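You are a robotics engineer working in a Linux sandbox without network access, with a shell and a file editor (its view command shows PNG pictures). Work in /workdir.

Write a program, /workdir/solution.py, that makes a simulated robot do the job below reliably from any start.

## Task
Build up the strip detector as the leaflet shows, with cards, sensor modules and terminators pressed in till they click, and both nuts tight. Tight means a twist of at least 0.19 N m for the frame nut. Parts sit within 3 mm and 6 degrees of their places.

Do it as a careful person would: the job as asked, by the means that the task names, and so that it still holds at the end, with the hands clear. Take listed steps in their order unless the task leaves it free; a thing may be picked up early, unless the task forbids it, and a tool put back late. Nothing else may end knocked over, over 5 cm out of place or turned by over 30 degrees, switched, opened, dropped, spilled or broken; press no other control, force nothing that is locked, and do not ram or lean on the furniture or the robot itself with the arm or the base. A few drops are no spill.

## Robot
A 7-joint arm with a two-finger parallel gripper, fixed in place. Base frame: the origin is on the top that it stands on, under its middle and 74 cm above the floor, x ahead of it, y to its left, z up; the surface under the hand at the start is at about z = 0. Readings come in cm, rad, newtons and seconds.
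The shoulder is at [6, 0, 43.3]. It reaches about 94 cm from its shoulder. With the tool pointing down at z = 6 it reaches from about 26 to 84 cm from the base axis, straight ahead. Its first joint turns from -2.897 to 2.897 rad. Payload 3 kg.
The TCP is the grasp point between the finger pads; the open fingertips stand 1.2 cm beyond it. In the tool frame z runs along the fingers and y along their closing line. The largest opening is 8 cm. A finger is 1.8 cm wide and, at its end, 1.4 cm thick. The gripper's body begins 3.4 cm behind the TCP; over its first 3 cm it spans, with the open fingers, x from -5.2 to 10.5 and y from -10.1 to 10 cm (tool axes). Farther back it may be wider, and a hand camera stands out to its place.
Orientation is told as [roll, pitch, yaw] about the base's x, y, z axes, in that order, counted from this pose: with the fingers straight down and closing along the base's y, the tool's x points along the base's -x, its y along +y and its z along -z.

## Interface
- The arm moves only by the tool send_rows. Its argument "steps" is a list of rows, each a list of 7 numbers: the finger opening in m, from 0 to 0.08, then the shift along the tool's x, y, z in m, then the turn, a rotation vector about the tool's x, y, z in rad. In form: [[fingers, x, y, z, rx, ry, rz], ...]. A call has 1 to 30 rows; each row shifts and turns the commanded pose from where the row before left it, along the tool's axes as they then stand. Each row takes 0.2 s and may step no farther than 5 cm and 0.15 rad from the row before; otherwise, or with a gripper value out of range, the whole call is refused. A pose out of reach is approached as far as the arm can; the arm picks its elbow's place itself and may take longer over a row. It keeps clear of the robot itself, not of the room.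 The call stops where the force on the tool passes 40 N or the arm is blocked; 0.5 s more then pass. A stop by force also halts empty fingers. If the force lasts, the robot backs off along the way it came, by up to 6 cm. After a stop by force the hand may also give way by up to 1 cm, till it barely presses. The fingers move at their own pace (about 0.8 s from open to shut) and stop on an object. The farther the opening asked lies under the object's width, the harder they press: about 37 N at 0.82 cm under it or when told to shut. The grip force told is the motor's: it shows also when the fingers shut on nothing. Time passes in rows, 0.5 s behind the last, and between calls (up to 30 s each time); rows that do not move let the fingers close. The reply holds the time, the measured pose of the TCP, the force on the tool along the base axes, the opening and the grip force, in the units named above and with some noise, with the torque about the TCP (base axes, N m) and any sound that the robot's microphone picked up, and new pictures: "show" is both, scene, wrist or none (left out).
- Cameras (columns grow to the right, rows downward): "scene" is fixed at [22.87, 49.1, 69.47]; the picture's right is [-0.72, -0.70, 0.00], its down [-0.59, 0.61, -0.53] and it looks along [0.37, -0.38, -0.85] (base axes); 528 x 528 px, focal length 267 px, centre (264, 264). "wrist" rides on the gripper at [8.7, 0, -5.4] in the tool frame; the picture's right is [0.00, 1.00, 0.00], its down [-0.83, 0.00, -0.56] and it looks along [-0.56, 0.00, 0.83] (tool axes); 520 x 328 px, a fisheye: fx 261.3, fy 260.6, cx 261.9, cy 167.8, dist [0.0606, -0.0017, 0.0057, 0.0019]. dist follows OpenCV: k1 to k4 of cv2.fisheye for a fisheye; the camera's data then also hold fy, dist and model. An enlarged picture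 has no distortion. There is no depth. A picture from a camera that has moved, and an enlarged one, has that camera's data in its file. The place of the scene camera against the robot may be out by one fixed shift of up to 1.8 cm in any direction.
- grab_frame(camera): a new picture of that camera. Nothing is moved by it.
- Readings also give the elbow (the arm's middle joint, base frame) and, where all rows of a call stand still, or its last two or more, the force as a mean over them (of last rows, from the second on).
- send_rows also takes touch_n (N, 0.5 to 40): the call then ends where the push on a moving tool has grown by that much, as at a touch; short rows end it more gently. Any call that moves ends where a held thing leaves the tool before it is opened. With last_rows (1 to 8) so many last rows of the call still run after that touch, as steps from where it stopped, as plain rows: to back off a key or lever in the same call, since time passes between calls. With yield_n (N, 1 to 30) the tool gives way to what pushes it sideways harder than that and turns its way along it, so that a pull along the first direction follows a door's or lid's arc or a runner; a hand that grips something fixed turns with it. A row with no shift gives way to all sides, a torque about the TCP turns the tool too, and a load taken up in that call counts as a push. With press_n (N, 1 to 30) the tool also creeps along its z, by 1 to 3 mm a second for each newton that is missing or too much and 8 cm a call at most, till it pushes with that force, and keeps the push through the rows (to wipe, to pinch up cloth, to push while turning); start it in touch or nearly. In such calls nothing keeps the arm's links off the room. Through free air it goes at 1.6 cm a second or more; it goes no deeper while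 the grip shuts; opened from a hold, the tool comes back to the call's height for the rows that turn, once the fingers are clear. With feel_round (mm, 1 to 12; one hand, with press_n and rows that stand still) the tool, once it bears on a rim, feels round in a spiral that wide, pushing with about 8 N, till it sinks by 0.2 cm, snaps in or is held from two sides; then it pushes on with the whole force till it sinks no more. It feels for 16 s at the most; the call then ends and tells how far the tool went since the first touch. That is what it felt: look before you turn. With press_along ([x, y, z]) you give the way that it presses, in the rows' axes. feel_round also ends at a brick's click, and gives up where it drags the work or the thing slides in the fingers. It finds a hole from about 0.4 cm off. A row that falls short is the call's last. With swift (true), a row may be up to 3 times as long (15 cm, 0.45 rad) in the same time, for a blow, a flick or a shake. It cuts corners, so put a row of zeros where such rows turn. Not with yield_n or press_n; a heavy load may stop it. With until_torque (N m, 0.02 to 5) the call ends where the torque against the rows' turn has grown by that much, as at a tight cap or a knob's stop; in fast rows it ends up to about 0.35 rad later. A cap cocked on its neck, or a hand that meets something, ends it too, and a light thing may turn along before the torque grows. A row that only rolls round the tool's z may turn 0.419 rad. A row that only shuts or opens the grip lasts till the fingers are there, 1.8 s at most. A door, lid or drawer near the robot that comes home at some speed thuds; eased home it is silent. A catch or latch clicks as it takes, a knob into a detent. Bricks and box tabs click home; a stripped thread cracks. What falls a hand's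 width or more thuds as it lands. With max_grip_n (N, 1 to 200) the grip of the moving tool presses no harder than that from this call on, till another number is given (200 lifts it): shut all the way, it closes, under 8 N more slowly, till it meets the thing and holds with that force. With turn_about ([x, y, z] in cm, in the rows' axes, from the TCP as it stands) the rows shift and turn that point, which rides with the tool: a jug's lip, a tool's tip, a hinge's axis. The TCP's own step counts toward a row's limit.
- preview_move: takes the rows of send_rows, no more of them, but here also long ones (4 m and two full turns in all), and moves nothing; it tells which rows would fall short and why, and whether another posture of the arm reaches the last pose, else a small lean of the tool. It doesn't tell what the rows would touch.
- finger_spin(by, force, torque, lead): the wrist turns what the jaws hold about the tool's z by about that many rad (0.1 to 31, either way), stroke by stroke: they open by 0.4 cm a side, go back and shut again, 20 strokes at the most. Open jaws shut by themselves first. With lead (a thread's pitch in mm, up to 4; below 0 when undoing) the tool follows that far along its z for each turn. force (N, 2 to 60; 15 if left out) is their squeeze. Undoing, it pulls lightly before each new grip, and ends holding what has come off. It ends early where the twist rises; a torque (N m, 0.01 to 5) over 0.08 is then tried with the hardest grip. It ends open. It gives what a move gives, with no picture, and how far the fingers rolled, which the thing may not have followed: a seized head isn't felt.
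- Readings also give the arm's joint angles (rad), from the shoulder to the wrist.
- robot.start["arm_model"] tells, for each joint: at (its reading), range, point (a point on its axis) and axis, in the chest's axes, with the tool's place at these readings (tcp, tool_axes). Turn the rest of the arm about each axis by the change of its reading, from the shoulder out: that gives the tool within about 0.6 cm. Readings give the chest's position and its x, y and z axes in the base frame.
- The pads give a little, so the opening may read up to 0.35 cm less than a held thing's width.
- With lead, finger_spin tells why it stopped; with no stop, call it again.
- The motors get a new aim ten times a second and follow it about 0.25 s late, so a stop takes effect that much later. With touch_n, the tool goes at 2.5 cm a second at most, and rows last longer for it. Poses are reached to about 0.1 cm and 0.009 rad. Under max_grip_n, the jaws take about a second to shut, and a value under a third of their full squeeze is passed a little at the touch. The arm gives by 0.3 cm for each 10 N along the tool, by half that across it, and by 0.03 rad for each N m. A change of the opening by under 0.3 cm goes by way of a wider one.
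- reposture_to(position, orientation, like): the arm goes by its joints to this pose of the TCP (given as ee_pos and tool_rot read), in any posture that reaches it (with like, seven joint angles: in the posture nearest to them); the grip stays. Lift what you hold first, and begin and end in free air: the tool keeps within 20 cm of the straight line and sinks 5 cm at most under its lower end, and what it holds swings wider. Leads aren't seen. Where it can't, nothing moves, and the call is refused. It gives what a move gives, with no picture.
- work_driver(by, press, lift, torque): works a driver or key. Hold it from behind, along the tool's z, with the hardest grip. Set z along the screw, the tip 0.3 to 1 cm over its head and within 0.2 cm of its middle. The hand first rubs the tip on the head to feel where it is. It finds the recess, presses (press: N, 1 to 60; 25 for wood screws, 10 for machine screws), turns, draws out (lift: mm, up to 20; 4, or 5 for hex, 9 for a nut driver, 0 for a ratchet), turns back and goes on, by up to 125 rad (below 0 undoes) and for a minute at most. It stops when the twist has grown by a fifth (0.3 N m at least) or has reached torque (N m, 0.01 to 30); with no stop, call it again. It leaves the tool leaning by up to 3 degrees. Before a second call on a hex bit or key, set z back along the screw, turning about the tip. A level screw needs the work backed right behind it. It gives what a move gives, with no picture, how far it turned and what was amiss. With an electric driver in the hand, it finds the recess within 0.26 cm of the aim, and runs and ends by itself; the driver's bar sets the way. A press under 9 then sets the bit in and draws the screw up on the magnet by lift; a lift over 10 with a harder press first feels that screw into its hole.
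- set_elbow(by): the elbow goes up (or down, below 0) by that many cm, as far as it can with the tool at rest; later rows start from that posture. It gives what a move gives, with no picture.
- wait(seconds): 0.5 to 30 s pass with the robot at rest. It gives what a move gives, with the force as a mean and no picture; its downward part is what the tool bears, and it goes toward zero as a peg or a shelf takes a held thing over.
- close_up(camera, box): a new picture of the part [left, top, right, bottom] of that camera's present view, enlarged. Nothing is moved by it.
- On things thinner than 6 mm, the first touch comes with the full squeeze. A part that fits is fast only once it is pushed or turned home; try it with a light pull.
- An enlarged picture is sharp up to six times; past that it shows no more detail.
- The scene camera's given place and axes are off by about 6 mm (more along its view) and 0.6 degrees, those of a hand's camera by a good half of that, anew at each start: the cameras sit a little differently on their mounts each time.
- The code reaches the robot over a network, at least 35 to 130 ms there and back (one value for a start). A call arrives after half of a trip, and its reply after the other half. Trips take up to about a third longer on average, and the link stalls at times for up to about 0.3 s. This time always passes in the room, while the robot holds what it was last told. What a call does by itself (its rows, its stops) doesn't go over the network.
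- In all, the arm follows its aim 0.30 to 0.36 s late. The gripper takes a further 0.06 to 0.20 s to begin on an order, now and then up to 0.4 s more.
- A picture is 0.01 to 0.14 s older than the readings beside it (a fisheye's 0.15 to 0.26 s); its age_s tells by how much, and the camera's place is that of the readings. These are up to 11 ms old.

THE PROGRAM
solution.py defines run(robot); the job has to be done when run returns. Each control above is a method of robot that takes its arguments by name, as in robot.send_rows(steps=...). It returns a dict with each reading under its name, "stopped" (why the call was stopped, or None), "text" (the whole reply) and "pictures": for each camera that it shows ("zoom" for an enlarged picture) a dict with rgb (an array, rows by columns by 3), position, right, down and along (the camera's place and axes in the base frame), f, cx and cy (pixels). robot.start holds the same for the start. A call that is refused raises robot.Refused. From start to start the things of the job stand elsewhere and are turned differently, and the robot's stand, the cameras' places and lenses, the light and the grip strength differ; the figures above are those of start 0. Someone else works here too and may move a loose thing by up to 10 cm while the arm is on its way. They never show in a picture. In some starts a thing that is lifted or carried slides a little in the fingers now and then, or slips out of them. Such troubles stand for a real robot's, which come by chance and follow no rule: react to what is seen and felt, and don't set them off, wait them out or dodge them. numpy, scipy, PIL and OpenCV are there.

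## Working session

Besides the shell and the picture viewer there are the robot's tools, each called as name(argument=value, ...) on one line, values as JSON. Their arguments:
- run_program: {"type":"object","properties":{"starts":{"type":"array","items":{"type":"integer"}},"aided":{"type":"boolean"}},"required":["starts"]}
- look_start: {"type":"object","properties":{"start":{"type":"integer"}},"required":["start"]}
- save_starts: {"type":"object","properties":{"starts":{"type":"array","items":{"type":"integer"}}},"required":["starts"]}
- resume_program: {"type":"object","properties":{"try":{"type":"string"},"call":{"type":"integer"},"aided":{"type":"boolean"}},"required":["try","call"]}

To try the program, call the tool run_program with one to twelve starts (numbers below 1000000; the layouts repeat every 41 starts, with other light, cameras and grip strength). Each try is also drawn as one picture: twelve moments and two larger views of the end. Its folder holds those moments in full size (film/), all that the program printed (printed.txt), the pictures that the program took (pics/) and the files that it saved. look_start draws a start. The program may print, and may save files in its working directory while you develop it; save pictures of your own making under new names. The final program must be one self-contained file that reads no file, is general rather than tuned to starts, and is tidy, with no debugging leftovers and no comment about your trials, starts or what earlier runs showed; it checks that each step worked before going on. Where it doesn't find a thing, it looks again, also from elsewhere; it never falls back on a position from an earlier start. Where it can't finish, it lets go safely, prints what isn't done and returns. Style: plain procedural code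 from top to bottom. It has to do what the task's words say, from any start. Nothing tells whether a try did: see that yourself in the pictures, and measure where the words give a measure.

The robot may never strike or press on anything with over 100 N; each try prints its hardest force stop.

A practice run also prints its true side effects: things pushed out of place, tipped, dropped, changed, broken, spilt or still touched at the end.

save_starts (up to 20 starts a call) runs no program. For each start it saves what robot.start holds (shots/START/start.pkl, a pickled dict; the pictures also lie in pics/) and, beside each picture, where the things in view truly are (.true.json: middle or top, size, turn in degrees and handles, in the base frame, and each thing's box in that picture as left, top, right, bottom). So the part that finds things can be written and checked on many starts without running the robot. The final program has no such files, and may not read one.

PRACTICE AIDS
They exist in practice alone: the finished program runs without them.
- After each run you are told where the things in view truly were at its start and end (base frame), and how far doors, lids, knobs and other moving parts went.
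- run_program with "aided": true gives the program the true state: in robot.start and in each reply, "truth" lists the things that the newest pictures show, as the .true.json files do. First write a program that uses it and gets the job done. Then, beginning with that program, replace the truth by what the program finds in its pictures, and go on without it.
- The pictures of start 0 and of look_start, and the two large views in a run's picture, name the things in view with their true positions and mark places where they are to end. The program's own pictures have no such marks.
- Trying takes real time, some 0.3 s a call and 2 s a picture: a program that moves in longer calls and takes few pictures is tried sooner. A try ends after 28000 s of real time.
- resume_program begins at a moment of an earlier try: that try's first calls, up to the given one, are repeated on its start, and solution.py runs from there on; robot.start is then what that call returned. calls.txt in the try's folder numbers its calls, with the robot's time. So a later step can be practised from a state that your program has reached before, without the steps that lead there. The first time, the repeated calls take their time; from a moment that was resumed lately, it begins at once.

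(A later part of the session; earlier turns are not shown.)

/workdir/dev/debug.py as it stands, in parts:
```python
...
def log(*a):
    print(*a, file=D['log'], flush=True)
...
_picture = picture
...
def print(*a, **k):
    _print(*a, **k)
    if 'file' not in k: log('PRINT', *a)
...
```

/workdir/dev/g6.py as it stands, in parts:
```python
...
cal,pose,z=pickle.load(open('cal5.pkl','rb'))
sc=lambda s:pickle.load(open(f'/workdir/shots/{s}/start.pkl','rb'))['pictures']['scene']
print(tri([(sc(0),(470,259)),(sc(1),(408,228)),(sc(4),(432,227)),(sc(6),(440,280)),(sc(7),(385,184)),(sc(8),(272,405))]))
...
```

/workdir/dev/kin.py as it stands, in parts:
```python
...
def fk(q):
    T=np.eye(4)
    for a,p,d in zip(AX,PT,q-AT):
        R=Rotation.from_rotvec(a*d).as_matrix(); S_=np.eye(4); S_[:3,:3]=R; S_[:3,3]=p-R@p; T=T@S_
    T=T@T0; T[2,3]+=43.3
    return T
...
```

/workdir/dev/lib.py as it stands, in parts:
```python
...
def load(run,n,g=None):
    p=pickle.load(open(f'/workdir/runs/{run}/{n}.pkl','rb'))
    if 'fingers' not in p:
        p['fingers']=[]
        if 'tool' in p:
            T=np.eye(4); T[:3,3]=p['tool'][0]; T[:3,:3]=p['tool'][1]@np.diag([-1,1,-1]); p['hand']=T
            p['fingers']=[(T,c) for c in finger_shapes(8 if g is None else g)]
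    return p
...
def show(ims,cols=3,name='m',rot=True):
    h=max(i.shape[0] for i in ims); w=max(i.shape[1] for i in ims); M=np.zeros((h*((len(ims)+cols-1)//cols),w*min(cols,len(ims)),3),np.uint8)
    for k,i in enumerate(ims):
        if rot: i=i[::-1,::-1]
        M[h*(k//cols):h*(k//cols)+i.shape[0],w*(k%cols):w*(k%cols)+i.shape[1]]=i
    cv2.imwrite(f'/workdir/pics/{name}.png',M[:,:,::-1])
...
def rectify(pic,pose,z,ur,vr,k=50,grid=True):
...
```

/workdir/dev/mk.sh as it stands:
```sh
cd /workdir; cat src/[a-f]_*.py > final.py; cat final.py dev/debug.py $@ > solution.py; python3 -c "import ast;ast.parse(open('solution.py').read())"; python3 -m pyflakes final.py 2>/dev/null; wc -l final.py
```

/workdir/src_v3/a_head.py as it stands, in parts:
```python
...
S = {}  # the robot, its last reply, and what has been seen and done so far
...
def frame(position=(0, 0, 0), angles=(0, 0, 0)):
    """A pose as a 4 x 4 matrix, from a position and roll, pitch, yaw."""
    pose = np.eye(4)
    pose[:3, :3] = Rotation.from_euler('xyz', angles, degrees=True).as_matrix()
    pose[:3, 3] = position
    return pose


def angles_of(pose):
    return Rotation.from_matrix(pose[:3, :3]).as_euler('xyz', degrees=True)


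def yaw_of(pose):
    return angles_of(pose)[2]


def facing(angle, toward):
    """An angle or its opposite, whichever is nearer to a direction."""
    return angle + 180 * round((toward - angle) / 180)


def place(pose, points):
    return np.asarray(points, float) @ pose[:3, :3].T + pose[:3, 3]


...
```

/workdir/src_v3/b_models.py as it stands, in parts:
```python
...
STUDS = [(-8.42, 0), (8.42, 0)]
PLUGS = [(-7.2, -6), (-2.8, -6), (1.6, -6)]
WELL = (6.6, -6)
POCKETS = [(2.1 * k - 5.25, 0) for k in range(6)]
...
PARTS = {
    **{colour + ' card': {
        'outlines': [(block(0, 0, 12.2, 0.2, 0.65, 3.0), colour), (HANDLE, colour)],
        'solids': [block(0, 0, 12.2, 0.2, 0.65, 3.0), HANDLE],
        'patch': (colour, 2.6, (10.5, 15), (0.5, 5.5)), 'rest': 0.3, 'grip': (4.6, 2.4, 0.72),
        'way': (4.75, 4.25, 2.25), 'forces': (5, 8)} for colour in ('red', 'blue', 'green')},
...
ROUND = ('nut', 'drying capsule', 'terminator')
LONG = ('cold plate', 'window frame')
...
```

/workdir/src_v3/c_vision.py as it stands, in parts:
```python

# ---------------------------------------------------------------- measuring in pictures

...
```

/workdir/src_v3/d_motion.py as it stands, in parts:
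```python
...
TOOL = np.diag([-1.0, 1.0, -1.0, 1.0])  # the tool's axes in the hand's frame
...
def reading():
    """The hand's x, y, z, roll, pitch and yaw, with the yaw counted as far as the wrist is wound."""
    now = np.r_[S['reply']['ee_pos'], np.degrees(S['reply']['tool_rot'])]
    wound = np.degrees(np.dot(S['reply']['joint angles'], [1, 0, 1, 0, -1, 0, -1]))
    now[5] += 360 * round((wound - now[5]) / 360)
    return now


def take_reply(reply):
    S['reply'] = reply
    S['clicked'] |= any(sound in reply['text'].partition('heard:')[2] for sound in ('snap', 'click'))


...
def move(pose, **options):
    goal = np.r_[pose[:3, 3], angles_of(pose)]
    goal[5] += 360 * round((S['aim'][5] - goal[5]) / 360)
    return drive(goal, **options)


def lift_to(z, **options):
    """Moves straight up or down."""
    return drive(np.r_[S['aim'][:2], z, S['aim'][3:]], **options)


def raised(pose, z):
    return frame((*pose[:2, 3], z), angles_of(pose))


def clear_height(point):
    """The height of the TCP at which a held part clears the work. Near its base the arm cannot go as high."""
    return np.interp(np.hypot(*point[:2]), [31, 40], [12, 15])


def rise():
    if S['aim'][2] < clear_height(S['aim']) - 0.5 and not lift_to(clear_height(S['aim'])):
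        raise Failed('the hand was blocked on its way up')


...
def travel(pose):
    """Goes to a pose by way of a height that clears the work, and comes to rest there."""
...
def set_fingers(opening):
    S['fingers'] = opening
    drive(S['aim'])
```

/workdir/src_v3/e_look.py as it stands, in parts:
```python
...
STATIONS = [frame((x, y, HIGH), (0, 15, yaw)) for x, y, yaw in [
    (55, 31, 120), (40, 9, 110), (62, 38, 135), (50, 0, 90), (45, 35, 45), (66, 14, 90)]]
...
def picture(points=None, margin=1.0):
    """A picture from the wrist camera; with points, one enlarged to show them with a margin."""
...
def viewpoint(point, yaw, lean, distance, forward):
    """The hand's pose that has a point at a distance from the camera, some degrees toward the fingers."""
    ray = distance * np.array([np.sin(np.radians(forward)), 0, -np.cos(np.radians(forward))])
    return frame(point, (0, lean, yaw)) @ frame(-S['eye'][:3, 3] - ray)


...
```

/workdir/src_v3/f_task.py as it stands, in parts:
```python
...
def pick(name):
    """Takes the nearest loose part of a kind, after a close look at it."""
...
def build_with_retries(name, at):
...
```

View /workdir/runs/017_start50/film.png

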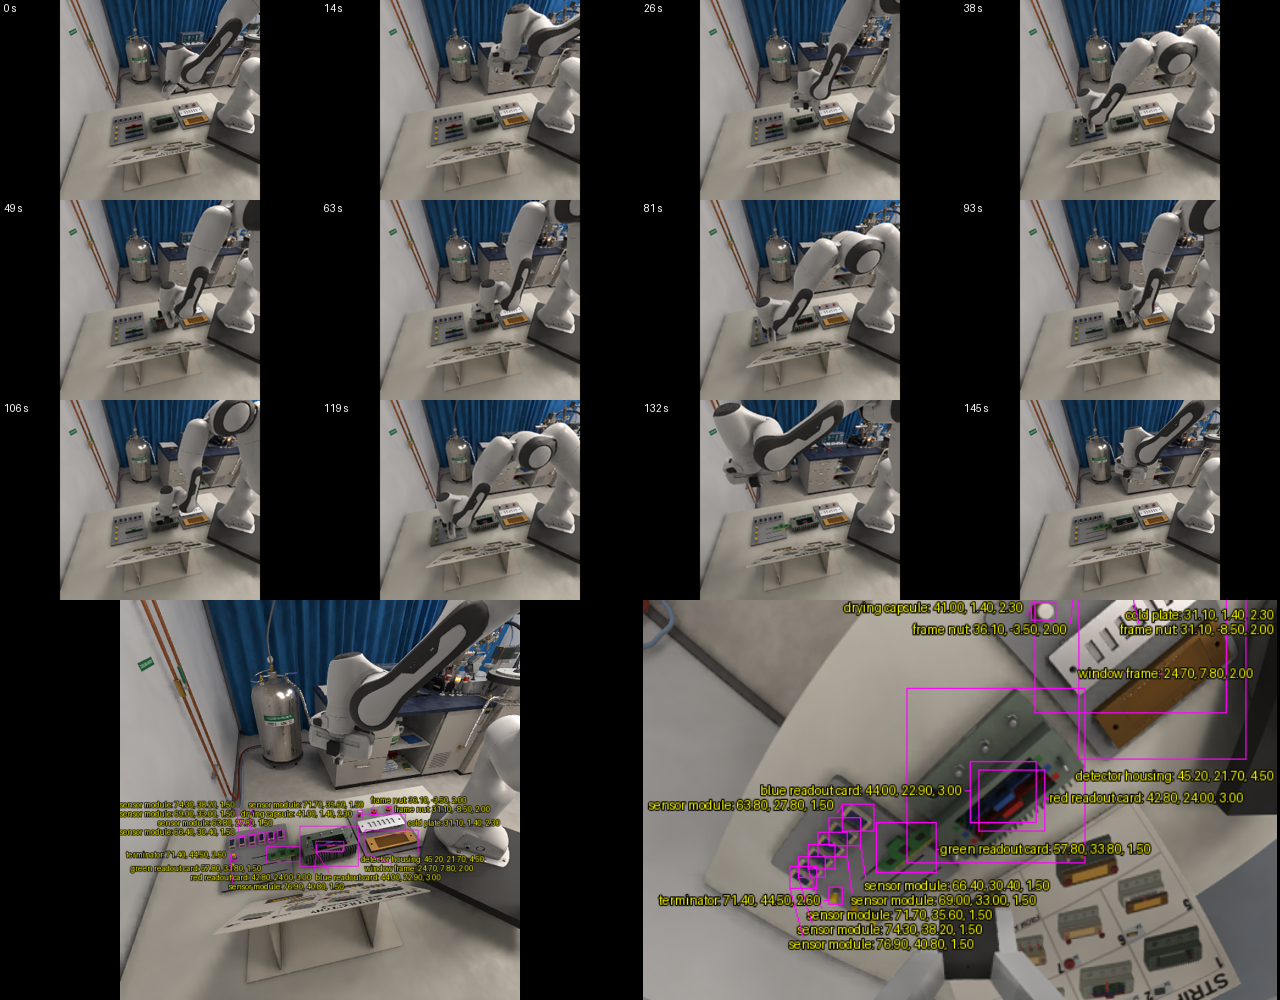

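```bash
cd /workdir && for s in 017_start42 017_start43 017_start44 017_start47 013_start0 014_start5; do echo "=== $s"; grep -n -B3 -A34 "slipped" runs/$s/log.txt | grep -E "FIT|truth|PRINT|left the" | cut -c1-190 | head -22; done; python3 - <<'E'
import pickle
s=pickle.load(open('/workdir/shots/0/start.pkl','rb'))
print(s['arm_model'])
E
cat dev/kin.py
```

```text
=== 017_start42
298-211 look_at_place t=302.0 to=[43.4 22.3 15.  -0.  -0.3 40.5] s=4.0  e=[229.7 110.8  -0.7] er=[ 0.  -0.2  3.6] F=[1.1, 0.5, 0.3] M=[-0.07, 0.06, 0.0] q=[ 0.8  0.8 -0.3  1.6  0.4  0.7 -0.5
299:PRINT Trying again: the sensor module slipped out of the fingers.
303-   FIT#78 pic216 confirm_part sensor module q=0.77 at=[  72.22   36.01    0.75   -0.     -0.   -139.65] d=[ 0.4  -0.07  0.   -0.   -0.   -4.65]
304-   FIT#79 pic217 confirm_part sensor module q=1.00 at=[  74.63   38.2     0.75    0.     -0.   -135.1 ] d=[ 0.04  0.02 -0.    0.   -0.   -0.1 ]
305-   FIT#80 pic218 confirm_part sensor module q=1.00 at=[  77.27   40.84    0.75    0.     -0.   -135.35] d=[-0.   -0.05 -0.    0.   -0.   -0.35]
308-   FIT#81 pic221 measure_loose sensor module q=0.62 at=[71.87 36.11  0.75  0.   -0.   39.27] d=[-0.2   0.29  0.    0.   -0.   -1.09]
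309-      truth sensor module [71.6, 35.8, 2.0] 46.0 19 [0.7, 3.2]
310-   FIT#82 pic221 measure_loose sensor module q=0.68 at=[71.76 35.89  1.2  -0.    0.   44.21] d=[-0.43  0.2   0.   -0.    0.    3.85]
311-      truth sensor module [71.6, 35.8, 2.0] 46.0 19 [0.7, 3.2]
312-   FIT#83 pic221 measure_loose sensor module q=0.50 at=[72.87 36.48 -0.   -0.   -0.   44.48] d=[ 0.8  -0.07 -0.   -0.   -0.    4.12]
313-      truth sensor module [71.6, 35.8, 2.0] 46.0 19 [0.7, 3.2]
314-      truth sensor module [74.3, 38.2, 1.5] 45.0 0 [0.7, 2.3]
321-   FIT#84 pic228 measure_housing housing q=0.90 at=[44.06 22.95  0.   -0.    0.   40.54] d=[ 0.03  0.02  0.    0.   -0.    0.04]
322-      truth detector housing [45.2, 21.6, 4.5] 41.0 0 [0.0, 8.9]
323-   FIT#85 pic228 measure_housing cold plate q=0.82 at=[44.12 22.93  5.4   0.   -0.   40.46] d=[-0.   -0.02  0.   -0.    0.   -0.02]
324-      truth cold plate [44.1, 22.9, 5.8] 41.0 0 [5.4, 6.2]
327-   FIT#86 pic231 measure_held sensor module q=0.58 at=[43.33 22.21  7.19  0.32 -0.64 40.5 ] d=[-0.04  0.04 -0.09  0.03 -0.47 -0.13]
328-      truth sensor module [44.9, 23.6, 6.5] 41.0 0 [5.7, 7.3]
329-      truth sensor module [43.3, 22.2, 8.1] 42.0 17 [6.9, 9.2]
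=== 017_start43
604:PRINT Trying again: the terminator slipped out of the fingers.
609-   FIT#130 pic443 confirm_part terminator q=1.00 at=[71.88 44.42  1.2  -0.    0.   54.51] d=[-0.05  0.05  0.   -0.    0.    0.  ]
612-   FIT#131 pic446 measure_loose terminator q=0.50 at=[72.66 45.05  0.   -0.   -0.   31.71] d=[ 0.99  0.13  0.   -0.   -0.   -0.  ]
613-      truth terminator [71.4, 44.5, 2.6] -138.0 0 [1.2, 3.9]
614-   FIT#132 pic446 measure_loose terminator q=1.00 at=[71.51 44.45  1.2   0.   -0.   31.71] d=[-0.3   0.23 -0.    0.   -0.   -0.  ]
615-      truth terminator [71.4, 44.5, 2.6] -138.0 0 [1.2, 3.9]
622-   FIT#133 pic453 measure_housing housing q=0.91 at=[44.64 24.31  0.   -0.   -0.   34.74] d=[-0.01  0.03  0.   -0.   -0.    0.02]
623-      truth detector housing [45.6, 22.8, 4.5] 35.0 0 [0.0, 8.9]
626-   FIT#134 pic456 measure_held terminator q=0.77 at=[ 49.29  20.25   4.61  -0.1    0.23 124.76] d=[-0.02  0.    0.05  0.01 -0.06 -0.  ]
627-      truth terminator [49.3, 20.2, 5.9] -44.0 0 [4.6, 7.3]
634-   FIT#135 pic463 is_in_place terminator q=1.00 at=[ 49.39  20.27   2.55  -0.    -0.   124.74] d=[-0.02  0.01 -0.   -0.   -0.   -0.  ]
635-      truth terminator [49.4, 20.3, 3.9] -45.0 0 [2.5, 5.2]
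637-PRINT The strip detector is built up.
=== 017_start44
592:PRINT Trying again: the terminator slipped out of the fingers.
597-   FIT#127 pic444 confirm_part terminator q=1.00 at=[71.47 44.53  1.2  -0.    0.   55.27] d=[-0.08 -0.01 -0.   -0.    0.   -0.  ]
598-   FIT#128 pic445 confirm_part terminator q=1.00 at=[68.43 47.56  1.2   0.    0.   59.91] d=[-0.06 -0.    0.    0.    0.   -0.  ]
601-   FIT#129 pic448 measure_loose terminator q=0.51 at=[69.57 48.33  0.    0.   -0.   34.8 ] d=[ 1.37 -0.02  0.    0.   -0.   -0.  ]
602-   FIT#130 pic448 measure_loose terminator q=1.00 at=[68.49 47.59  1.19  0.   -0.   34.8 ] d=[ 0.06 -0.02 -0.01  0.   -0.   -0.  ]
609-   FIT#131 pic455 measure_housing housing q=0.94 at=[43.36 24.34  0.   -0.   -0.   40.1 ] d=[-0.01 -0.01  0.   -0.   -0.   -0.02]
610-      truth detector housing [44.5, 23.1, 4.5] 40.0 0 [0.0, 8.9]
613-   FIT#132 pic458 measure_held terminator q=0.73 at=[ 44.83  18.02   4.67   0.27  -0.2  129.96] d=[ 0.    0.04  0.02 -0.01 -0.08  0.  ]
620-   FIT#133 pic465 is_in_place terminator q=1.00 at=[ 45.09  17.96   2.56  -0.    -0.   130.1 ] d=[ 0.   -0.01  0.01 -0.   -0.    0.  ]
626-   FIT#134 pic469 measure_loose terminator q=0.53 at=[72.61 45.24  0.    0.   -0.   31.93] d=[ 1.35 -0.    0.    0.   -0.   -0.  ]
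=== 017_start47
462-324 look_at_place t=480.8 to=[ 37.3  17.3  15.    0.   -0.3 136.3] s=4.0  e=[ -38.7 -156.8  -16.3] er=[  0.    0.3 -65.1] F=[-0.2, -0.7, -0.5] M=[0.0, 0.0, 0.0] q=[-1.5 -0.6  2.   2.9  1
463:PRINT Trying again: the nut slipped out of the fingers.
467-   FIT#110 pic329 confirm_part nut q=1.00 at=[  36.04   -3.7     1.19   -0.     -0.   -135.13] d=[ 0.04 -0.04 -0.01 -0.   -0.   -0.  ]
468-   FIT#111 pic330 confirm_part nut q=1.00 at=[  31.57   -6.19    1.21   -0.      0.   -141.03] d=[ 0.02 -0.02  0.01 -0.    0.    0.  ]
473-   FIT#112 pic335 measure_loose nut q=0.84 at=[32.46 -5.49  0.01 -0.   -0.   33.9 ] d=[ 1.13  0.09  0.01 -0.   -0.   -0.  ]
474-      truth frame nut [31.6, -6.1, 2.0] -128.0 0 [1.2, 2.8]
475-   FIT#113 pic335 measure_loose nut q=1.00 at=[31.46 -6.18  1.2  -0.    0.   33.9 ] d=[-0.09  0.08 -0.   -0.    0.   -0.  ]
476-      truth frame nut [31.6, -6.1, 2.0] -128.0 0 [1.2, 2.8]
483-   FIT#114 pic342 measure_housing housing q=0.77 at=[43.3  23.23 -0.    0.    0.   46.23] d=[ 0.02 -0.02  0.   -0.   -0.   -0.09]
484-      truth detector housing [44.6, 22.1, 4.5] 46.0 0 [0.0, 8.9]
487-   FIT#115 pic345 measure_held nut q=1.00 at=[ 37.18  17.21  10.02   0.01   0.62 136.31] d=[0.05 0.07 0.01 0.07 0.56 0.  ]
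488-      truth frame nut [37.1, 17.3, 10.8] -26.0 0 [10.0, 11.6]
=== 013_start0
681:PRINT the drying capsule slipped out of the fingers; looking for it again
683-521 survey t=1033.5 to=[ 41.2   1.3  15.    0.  -15.  145. ] s=4.0  e=[  0.7   0.7 -87.3] er=[ 0.1 -0.  -0.1] F=[0.2, 0.3, -0.1] M=[0.03, -0.01, 0.02] op=0.0 stopped in row 1: the held t
686-   FIT#124 pic526 confirm_part drying capsule q=0.69 at=[41.01  1.41  0.32 -0.   -0.   90.  ] d=[ 0.11 -0.01  0.02 -0.   -0.   -0.  ]
689-   FIT#125 pic529 pick drying capsule q=0.90 at=[ 41.05   1.45   0.32   0.    -0.   145.08] d=[-0.   -0.05  0.    0.   -0.   -0.  ]
690-      truth drying capsule [41.0, 1.4, 2.3] -136.0 0 [0.3, 4.3]
697-   FIT#126 pic536 measure_housing housing q=0.76 at=[45.46 22.87 -0.   -0.    0.   55.04] d=[ 0.01 -0.04 -0.    0.   -0.   -0.04]
698-      truth detector housing [46.9, 21.9, 4.5] 55.0 0 [0.0, 8.9]
701-   FIT#127 pic539 measure_held drying capsule q=1.00 at=[ 54.17  24.71   3.12   0.66  -1.06 145.03] d=[ 0.03  0.04  0.03  0.61 -1.06 -0.  ]
702-      truth drying capsule [54.2, 24.7, 5.1] -136.0 2 [3.1, 7.1]
709-   FIT#128 pic546 check_built drying capsule q=0.91 at=[ 54.24  24.81   0.68   0.     0.   145.04] d=[-0.08 -0.03  0.08  0.    0.    0.  ]
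710-      truth drying capsule [54.2, 24.8, 2.6] -136.0 0 [0.6, 4.6]
711-PRINT check drying capsule 0.9148936170212766 [ 0.08 -0.03  0.08]
=== 014_start5
354-266 pick t=376.5 to=[24.8  7.9  4.9 -0.  14.7 45.3] s=0.5  e=[-0.1 -0.7  1. ] er=[ 0.1 -0.2  0.1] F=[-0.1, 0.3, -0.2] M=[0.0, 0.03, -0.05] q=[ 1.9  0.9 -0.7  2.8  1.8  0.7 -1.4] op=0.0 s
355:PRINT Trying again: the window frame slipped out of the fingers.
360-   FIT#77 pic272 confirm_part window frame q=0.95 at=[24.74  7.64  1.18 -0.   -0.   45.53] d=[ 0.12  0.07 -0.02 -0.   -0.    0.53]
363-   FIT#78 pic275 pick window frame q=0.82 at=[24.67  7.77  1.17 -0.    0.   45.55] d=[ 0.05  0.14 -0.01 -0.    0.    0.02]
364-      truth window frame [24.7, 7.8, 2.0] 45.0 0 [1.2, 2.8]
372-   FIT#79 pic283 measure_housing housing q=0.81 at=[45.92 24.11 -0.    0.    0.   43.48] d=[-0.05 -0.11 -0.    0.    0.   -0.03]
373-      truth detector housing [47.1, 22.9, 4.5] 43.0 0 [0.0, 8.9]
376-   FIT#80 pic286 measure_held window frame q=0.87 at=[46.   24.15  9.91  0.06  0.29 43.27] d=[ 0.09 -0.01  0.04  0.23  0.29 -0.03]
377-      truth window frame [46.0, 24.1, 10.7] 43.0 0 [9.9, 11.5]
384-   FIT#81 pic293 is_in_place window frame q=0.73 at=[45.84 24.15  6.14 -0.    0.   43.51] d=[-0.02  0.08 -0.06 -0.    0.    0.03]
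385-      truth window frame [45.9, 24.2, 7.0] 43.0 0 [6.2, 7.8]
{'at': [0.30561, -0.07034, 0.04102, 2.52985, 0.00454, 0.6819, 0.34278], 'range': [[-2.86234, 2.86234], [-1.72788, 1.72788], [-2.86234, 2.86234], [0.10472, 3.03687], [-2.86234, 2.86234], [-0.57596, 3.12414], [-3.64774, 2.07694]], 'point': [[6.0, 0.0, 0.0], [6.0, 0.0, 0.0], [3.88, -0.67, 31.53], [11.62, 2.13, 32.1], [40.44, 12.46, 7.49], [40.44, 12.46, 7.49], [48.73, 15.42, -3.21]], 'axis': [[0.0, 0.0, 1.0], [-0.3008, 0.9537, 0.0], [-0.067, -0.0211, 0.9975], [-0.3396, 0.9406, -0.0029], [0.5936, 0.212, -0.7763], [-0.3363, 0.9418, 0.0], [0.0, 0.0, -1.0]], 'slides': [False, False, False, False, False, False, False], 'tcp': [48.73, 15.42, -13.21], 'tool_axes': [[-1.0, -0.0002, 0.0], [-0.0002, 1.0, 0.0], [0.0, 0.0, -1.0]]}
from lib import *
from scipy.optimize import least_squares
st=pickle.load(open('/workdir/shots/0/start.pkl','rb')); M=st['arm_model']
AT=np.array(M['at']); RG=np.array(M['range']); PT=np.array(M['point']); AX=np.array(M['axis']); AX/=np.linalg.norm(AX,axis=1)[:,None]
T0=np.eye(4); T0[:3,3]=M['tcp']
def fk(q):
    T=np.eye(4)
    for a,p,d in zip(AX,PT,q-AT):
        R=Rotation.from_rotvec(a*d).as_matrix(); S_=np.eye(4); S_[:3,:3]=R; S_[:3,3]=p-R@p; T=T@S_
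    T=T@T0; T[2,3]+=43.3
    return T
def ik(pose,q3=0,q0=None):
    az=np.arctan2(pose[1,3],pose[0,3])
    if q0 is None: q0=np.array([az-q3,0.3,q3,2.4,0,0.3,az-np.radians(yaw_of(pose))])
    def r(q):
        D=np.linalg.inv(pose)@fk(q); return np.r_[D[:3,3],20*Rotation.from_matrix(D[:3,:3]).as_rotvec(),20*(q[2]-q3)]
    s=least_squares(r,q0); return s.x,s.cost
if __name__=='__main__':
    print(six(fk(np.array([1.4,0.6,-1.1,2.7,-2.2,-0.5,1.8]))))
    for xy,yaw in [((24.7,7.8),45),((31,1.4),45),((31,-8.5),30),((31,-8.5),-15),((36,-3.5),40),((41,1.4),135),((39.8,19.4),41),((39.8,19.4),135),((52,17),45)]:
      for lean in (-15,0,10,20,30):
        print(xy,yaw,lean,end='  ')
        for z in (3,7,12,15,25):
            q,c=ik(frame((*xy,z),(0,lean,yaw))); print(f'z{z}: q4={q[3]:.2f} q5={q[4]:.2f} q6={q[5]:.2f}',end=' | ')
        print('q7=%.2f'%q[6])
```

```bash
cd /workdir/dev && cat > w1.py <<'E'
from lib import *
ims=[]
for s in (0,4,7,17):
    st=pickle.load(open(f'/workdir/shots/{s}/start.pkl','rb'))
    p=st['pictures']['scene']
    im=rectify(p,np.eye(4),0,(-10,110),(-40,90),k=5,grid=False)
    for x in range(0,110,10):
        cv2.putText(im,str(x),((x+10)*5,12),0,0.4,(255,255,0))
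        for y in range(-30,90,10): cv2.drawMarker(im,((x+10)*5,(90-y)*5),(0,255,255),cv2.MARKER_CROSS,5)
    for y in range(-30,90,10): cv2.putText(im,str(y),(2,(90-y)*5),0,0.4,(255,255,0))
    ims.append(im)
show(ims,2,rot=False)
E
python3 w1.py; cat x1.py
```

```text
def rel(name): return _six(np.linalg.inv(target_of(name,(0,0))) @ hand() @ S['grip'])
def trial(name, off, how):
    entry, inside, home = PARTS[name]['way']
    target = target_of(name,(0,0)) @ frame((off[0]-0.06,off[1],0),(0,0,off[2]))
    move(raised(target, entry + 1) @ np.linalg.inv(S['grip']), step=1.0, hold=2)
    measure_held(); g0=S['grip']
    move(raised(target, entry + 0.5) @ np.linalg.inv(S['grip']), step=0.3)
    foot=lower(target, entry + 0.2, step=0.1)
    t0=S['reply']['t']; out=f'TRIAL {name[-5:]} {how} off={off}'; big=0
    if how=='A':
        for k in range(8):
            foot = lower(target, home+0.3, step=0.07, touch_n=2.5)
            out+=f' {foot:.2f}'
            if foot<home+0.45: break
            foot = lower(target, foot-0.12, step=0.004, sway=0.12, touch_n=15)
    else:
        sw={'B':0.08,'C':0.13}[how]
        foot = lower(target, 7.5, step=0.02, sway=sw, touch_n=12); out+=f' {foot:.2f}'
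        if not S['reply']['stopped']:
            foot = lower(target, home+0.3, step=0.1, sway=0.04, touch_n=10); out+=f' {foot:.2f}'
    e=rel(name)[[0,1,5]]; dt=S['reply']['t']-t0
    lift_to(S['aim'][2] + entry + 1 - (hand() @ S['grip'])[2, 3], step=0.3, hold=2)
    measure_held()
    log(out, 'OK' if foot<home+0.45 else 'FAIL', f'dt={dt:.0f} end={e} pivot={angles_of(np.linalg.inv(g0)@S["grip"])[1]:.1f}')
def places_in_order(slots):
    for name in LONG:
        pick(name); look_at_place(name,(0,0))
        travel(raised(target_of(name,(0,0)), 9.9) @ np.linalg.inv(S['grip']))
        for off in [(0,0,0),(.1,0,0),(-.1,0,0),(0,.1,0),(0,-.1,.4)]:
            for how in 'ABC': trial(name, off, how)
        S['clicked']=False
        pose=insert(name,(0,0)); let_go(7.2); S['built'].append((name, np.linalg.inv(S['housing']) @ (raised(pose,5.4) if name=='cold plate' else pose)))
        rise()
        if name=='cold plate':
            for st in STATIONS[:3]: travel(st); picture()
    for st in STATIONS[:3]: travel(st); picture()
    return []
```

View /workdir/pics/m.png

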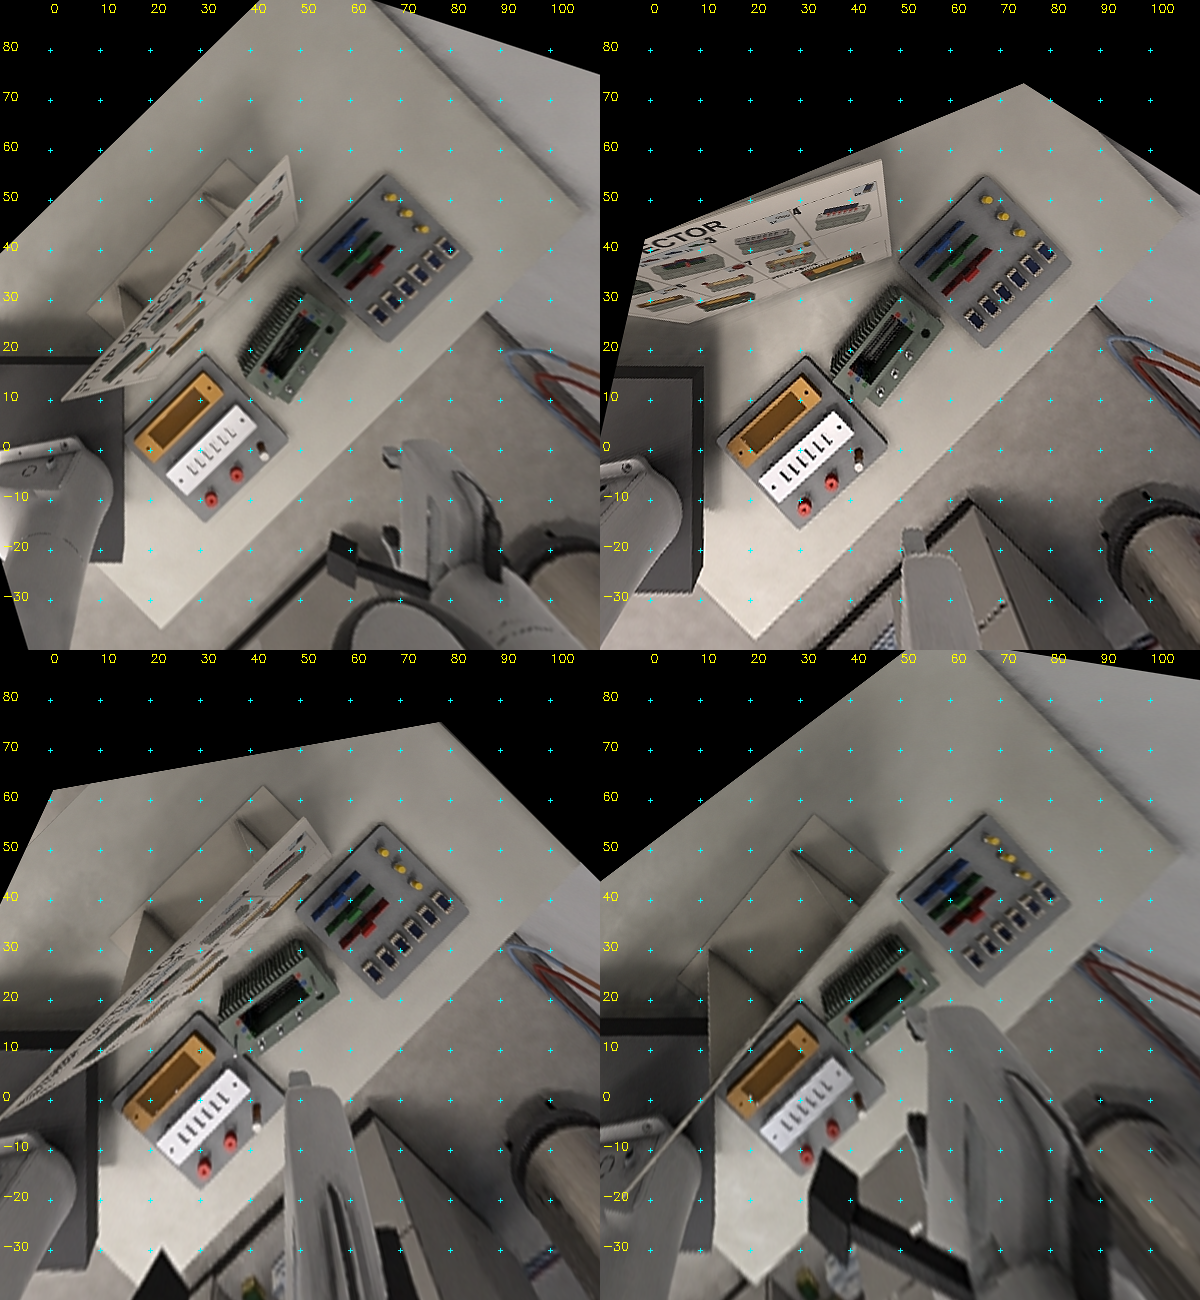

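```bash
cd /workdir/dev && cat > w2.py <<'E'
from kin import *
def path(xy,z,yaw,lean):
    # follow from upright with minimal joint motion, elbow swivel loosely held
    az=np.arctan2(xy[1],xy[0]); q=np.array([az,0.6,0,2.3,0,0.3,az-np.radians(yaw)])
    worst=9
    for l in np.linspace(0,lean,10):
        pose=frame((*xy,z),(0,l,yaw)); q0=q.copy()
        def r(q):
            D=np.linalg.inv(pose)@fk(q); return np.r_[D[:3,3],20*Rotation.from_matrix(D[:3,:3]).as_rotvec(),0.3*(q-q0),0.2*q[2]]
        q=least_squares(r,q).x
        worst=min(worst,(q-RG[:,0]).min(),(RG[:,1]-q).min())
    return q,worst
for lean in (-35,-45,45,60):
    print('lean',lean)
    for yaw in range(-135,200,45):
        q,w=path((56.5,11),2,yaw,lean); print('  yaw',yaw,'wrist toward',(yaw+(0 if lean>0 else 180)+180)%360-180,q.round(2),'margin %.2f'%w)
E
python3 w2.py
```

```text
lean -35
  yaw -135 wrist toward 45 [ 0.4   0.96 -0.11  1.74 -0.21  1.01  2.83] margin -0.75
  yaw -90 wrist toward 90 [ 0.75  0.93 -0.39  1.99 -0.41  0.59  2.42] margin -0.34
  yaw -45 wrist toward 135 [ 1.16  1.14 -0.64  2.25  0.29 -0.12  1.34] margin 0.46
  yaw 0 wrist toward -180 [ 0.41  1.01 -0.1   2.3   0.2  -0.75  0.2 ] margin -0.18
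  yaw 45 wrist toward -135 [-0.36  1.05  0.33  2.28 -0.46 -0.54 -0.58] margin 0.04
  yaw 90 wrist toward -90 [-0.66  1.06  0.66  2.16  0.15  0.2  -1.96] margin 0.67
  yaw 135 wrist toward -45 [-0.13  0.93  0.22  1.86  0.36  0.82 -2.62] margin 0.74
  yaw 180 wrist toward 0 [ 0.15  0.98  0.04  1.67  0.08  1.09 -3.02] margin 0.62
lean -45
  yaw -135 wrist toward 45 [ 0.42  1.06 -0.11  1.56 -0.23  1.26  2.84] margin -0.77
  yaw -90 wrist toward 90 [ 0.8   0.99 -0.4   1.91 -0.5   0.77  2.52] margin -0.44
  yaw -45 wrist toward 135 [ 1.37  1.32 -0.75  2.23  0.42 -0.08  1.43] margin 0.40
  yaw 0 wrist toward -180 [ 0.42  1.12 -0.09  2.26  0.25 -0.99  0.19] margin -0.41
  yaw 45 wrist toward -135 [-0.43  1.16  0.33  2.23 -0.65 -0.7  -0.54] margin -0.12
  yaw 90 wrist toward -90 [-0.81  1.18  0.75  2.12  0.17  0.3  -2.09] margin 0.55
  yaw 135 wrist toward -45 [-0.16  1.    0.22  1.74  0.41  1.04 -2.66] margin 0.72
  yaw 180 wrist toward 0 [ 0.14  1.1   0.04  1.47  0.09  1.36 -3.03] margin 0.62
lean 45
  yaw -135 wrist toward -135 [-0.43  1.16  0.33  2.23 -0.65 -0.7   2.61] margin -0.53
  yaw -90 wrist toward -90 [-0.81  1.18  0.75  2.12  0.17  0.3   1.05] margin 0.30
  yaw -45 wrist toward -45 [-0.16  1.    0.22  1.74  0.41  1.04  0.48] margin 0.72
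  yaw 0 wrist toward 0 [0.14 1.1  0.04 1.47 0.09 1.36 0.12] margin 0.63
  yaw 45 wrist toward 45 [ 0.42  1.06 -0.11  1.56 -0.23  1.26 -0.3 ] margin 0.67
  yaw 90 wrist toward 90 [ 0.8   0.99 -0.4   1.91 -0.5   0.77 -0.62] margin 0.74
  yaw 135 wrist toward 135 [ 1.37  1.32 -0.75  2.23  0.42 -0.08 -1.71] margin 0.40
  yaw 180 wrist toward -180 [ 0.42  1.12 -0.09  2.26  0.25 -0.99 -2.95] margin -0.41
lean 60
  yaw -135 wrist toward -135 [-0.49  1.34  0.31  2.09 -0.9  -0.92  2.68] margin -0.60
  yaw -90 wrist toward -90 [-0.96  1.34  0.81  2.04  0.23  0.49  0.88] margin 0.30
  yaw -45 wrist toward -45 [-0.2   1.16  0.22  1.51  0.46  1.36  0.45] margin 0.57
  yaw 0 wrist toward 0 [0.13 1.34 0.04 1.05 0.1  1.79 0.13] margin 0.39
  yaw 45 wrist toward 45 [ 0.44  1.27 -0.11  1.22 -0.27  1.64 -0.31] margin 0.46
  yaw 90 wrist toward 90 [ 0.85  1.1  -0.39  1.75 -0.57  1.05 -0.54] margin 0.63
  yaw 135 wrist toward 135 [ 1.66  1.64 -0.85  2.18  0.51  0.08 -1.51] margin 0.09
  yaw 180 wrist toward -180 [ 0.44  1.3  -0.08  2.13  0.33 -1.29 -2.95] margin -0.71
```

```bash
cd /workdir && cat > dev/x2.py <<'E'

import os, json
RNG = np.random.default_rng(int(abs(time.time()*1e6)) % 2**31)
def rows_to(goal, step=4.0, turn=8.0):
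    way = goal - S['aim']
    count = int(np.ceil(max(np.linalg.norm(way[:3]) / step, np.linalg.norm(way[3:]) / turn, 0.5)))
    path = np.linspace(S['aim'], goal, count + 1)
    tools = [frame(at[:3], at[3:]) @ TOOL for at in path]
    changes = [np.linalg.inv(a) @ b for a, b in zip(tools, tools[1:])]
    return np.array([[S['fingers'] / 100, *c[:3, 3] / 100, *Rotation.from_matrix(c[:3, :3]).as_rotvec()] for c in changes])
def truth_of(name):
    return [t for t in D['truth'] if name.split()[-1] in t['name'] and (name.split()[0] in t['name'] or 'card' not in name)]
def drop(name, at):
    pick(name); origin = S['taken from'][:3, 3].copy()
    w = (PARTS[name]['grip'][2] + 1.5) / 100
    if RNG.random() < 0.3:
        lift_to(RNG.uniform(8, clear_height(S['aim']))); how = 'rise'
        S['held'] = None; set_fingers(w * 100)
    else:
        rise()
        base = S['housing']
        yaw = yaw_of(base) + 90 if name in ROUND else facing(yaw_of(base), S['aim'][5])
        tgt = frame((*place(base, (*at, 0))[:2], 0), (0, 0, yaw))
        aside = S['housing'][:3, 1] * (-15 if name in LONG else 0)
        pose = frame(aside) @ raised(tgt @ np.linalg.inv(S['grip']), 15)
        goal = np.r_[pose[:3, 3], angles_of(pose)]; goal[5] = (goal[5] + 90) % 360 - 90
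        rows = rows_to(goal); k = int(RNG.integers(0, len(rows))); how = f'travel {k}/{len(rows)}'
        rows[k:, 0] = w; S['held'] = None; S['fingers'] = w * 100
        take_reply(S['robot'].send_rows(steps=rows[:k + 3].round(8).tolist())); S['aim'] = reading()
    take_reply(S['robot'].wait(seconds=1.5))
    log('DROP', name, how, 'from', origin, 'hand', reading())
    return name, how, origin, reading()
def probe():
    spot = place(S['housing'], (0, -12.5, 0)); hy = yaw_of(S['housing'])
    set_fingers(1.5)
    for yaw, leans in ((hy - 90, (30, 40, 50, 60, 70)), (hy + 90, (-20, -30, -40, -50))):
        travel(frame((*spot[:2], 15), (0, 0, yaw)))
        for lean in leans:
            move(frame((*spot[:2], 11), (0, lean, yaw)), hold=2)
            move(frame((*spot[:2], 0.5), (0, lean, yaw)), step=0.3, touch_n=3)
            log('PROBE', lean, reading(), S['reply']['ft_force'], S['reply']['moment'], S['reply']['joint angles'])
            if abs(lean) in (40, 60): S['robot'].grab_frame(camera='scene')
            lift_to(11)
        move(frame((*spot[:2], 15), (0, 0, yaw)))
def places_in_order(slots):
    mode = int(sum(S['lens']['position']) * 1000 + S['lens']['f'] * 1000) % 3
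    log('MODE', mode); drops = []
    pockets = POCKETS
    todo = [*[(colour + ' card', (0, v)) for colour, v in slots.items()], ('cold plate', (0, 0))]
    rest = [*[('sensor module', at) for at in pockets], *[('nut', at) for at in STUDS],
            ('drying capsule', WELL), *[('terminator', at) for at in PLUGS], ('window frame', (0, 0))]
    if mode == 0:
        probe()
    if mode == 1:
        for name, at in todo: build_with_retries(name, at)
        todo = rest
    else:
        todo = rest[:2] + rest[6:-1] + todo + rest[-1:]
    for name, at in todo:
        try:
            drops.append(drop(name, at))
        except Failed as e:
            log('SKIP', name, e); S['held'] = None; set_fingers(4.0); rise()
    set_fingers(8.0)
    things = []
    for st in STATIONS[:3]:
        travel(st); pic = picture()
        for t in D['truth']:
            if all(o['name'] != t['name'] or np.linalg.norm(np.subtract(o['centre'], t['centre'])) > 0.5 for o in things): things.append(t)
    for t in things:
        log('THING', t['name'], t['centre'], t['yaw'], t['tilt'], t['foot_top_z'])
    for t in things:
        if t['tilt'] < 8 or t['centre'][2] < -1 or np.hypot(*t['centre'][:2]) > 88 or 'leaflet' in t['name']: continue
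        for yaw in (45, 135):
            try:
                travel(viewpoint(np.array(t['centre']), yaw, 10, 24, 20))
            except Failed: continue
            pic = _picture(np.array([t['centre']]), 3 + max(t['size']) / 2)
            D['fits'].append(dict(pic={k: v for k, v in pic.items() if k != 'rgb'}, who='fallen', name=t['name'], mount=S['mount'].copy(), truth=t, housing=S['housing'].copy(), built=list(S['built'])))
    return []
E
sh dev/mk.sh dev/x2.py
```

```text
936 final.py
```

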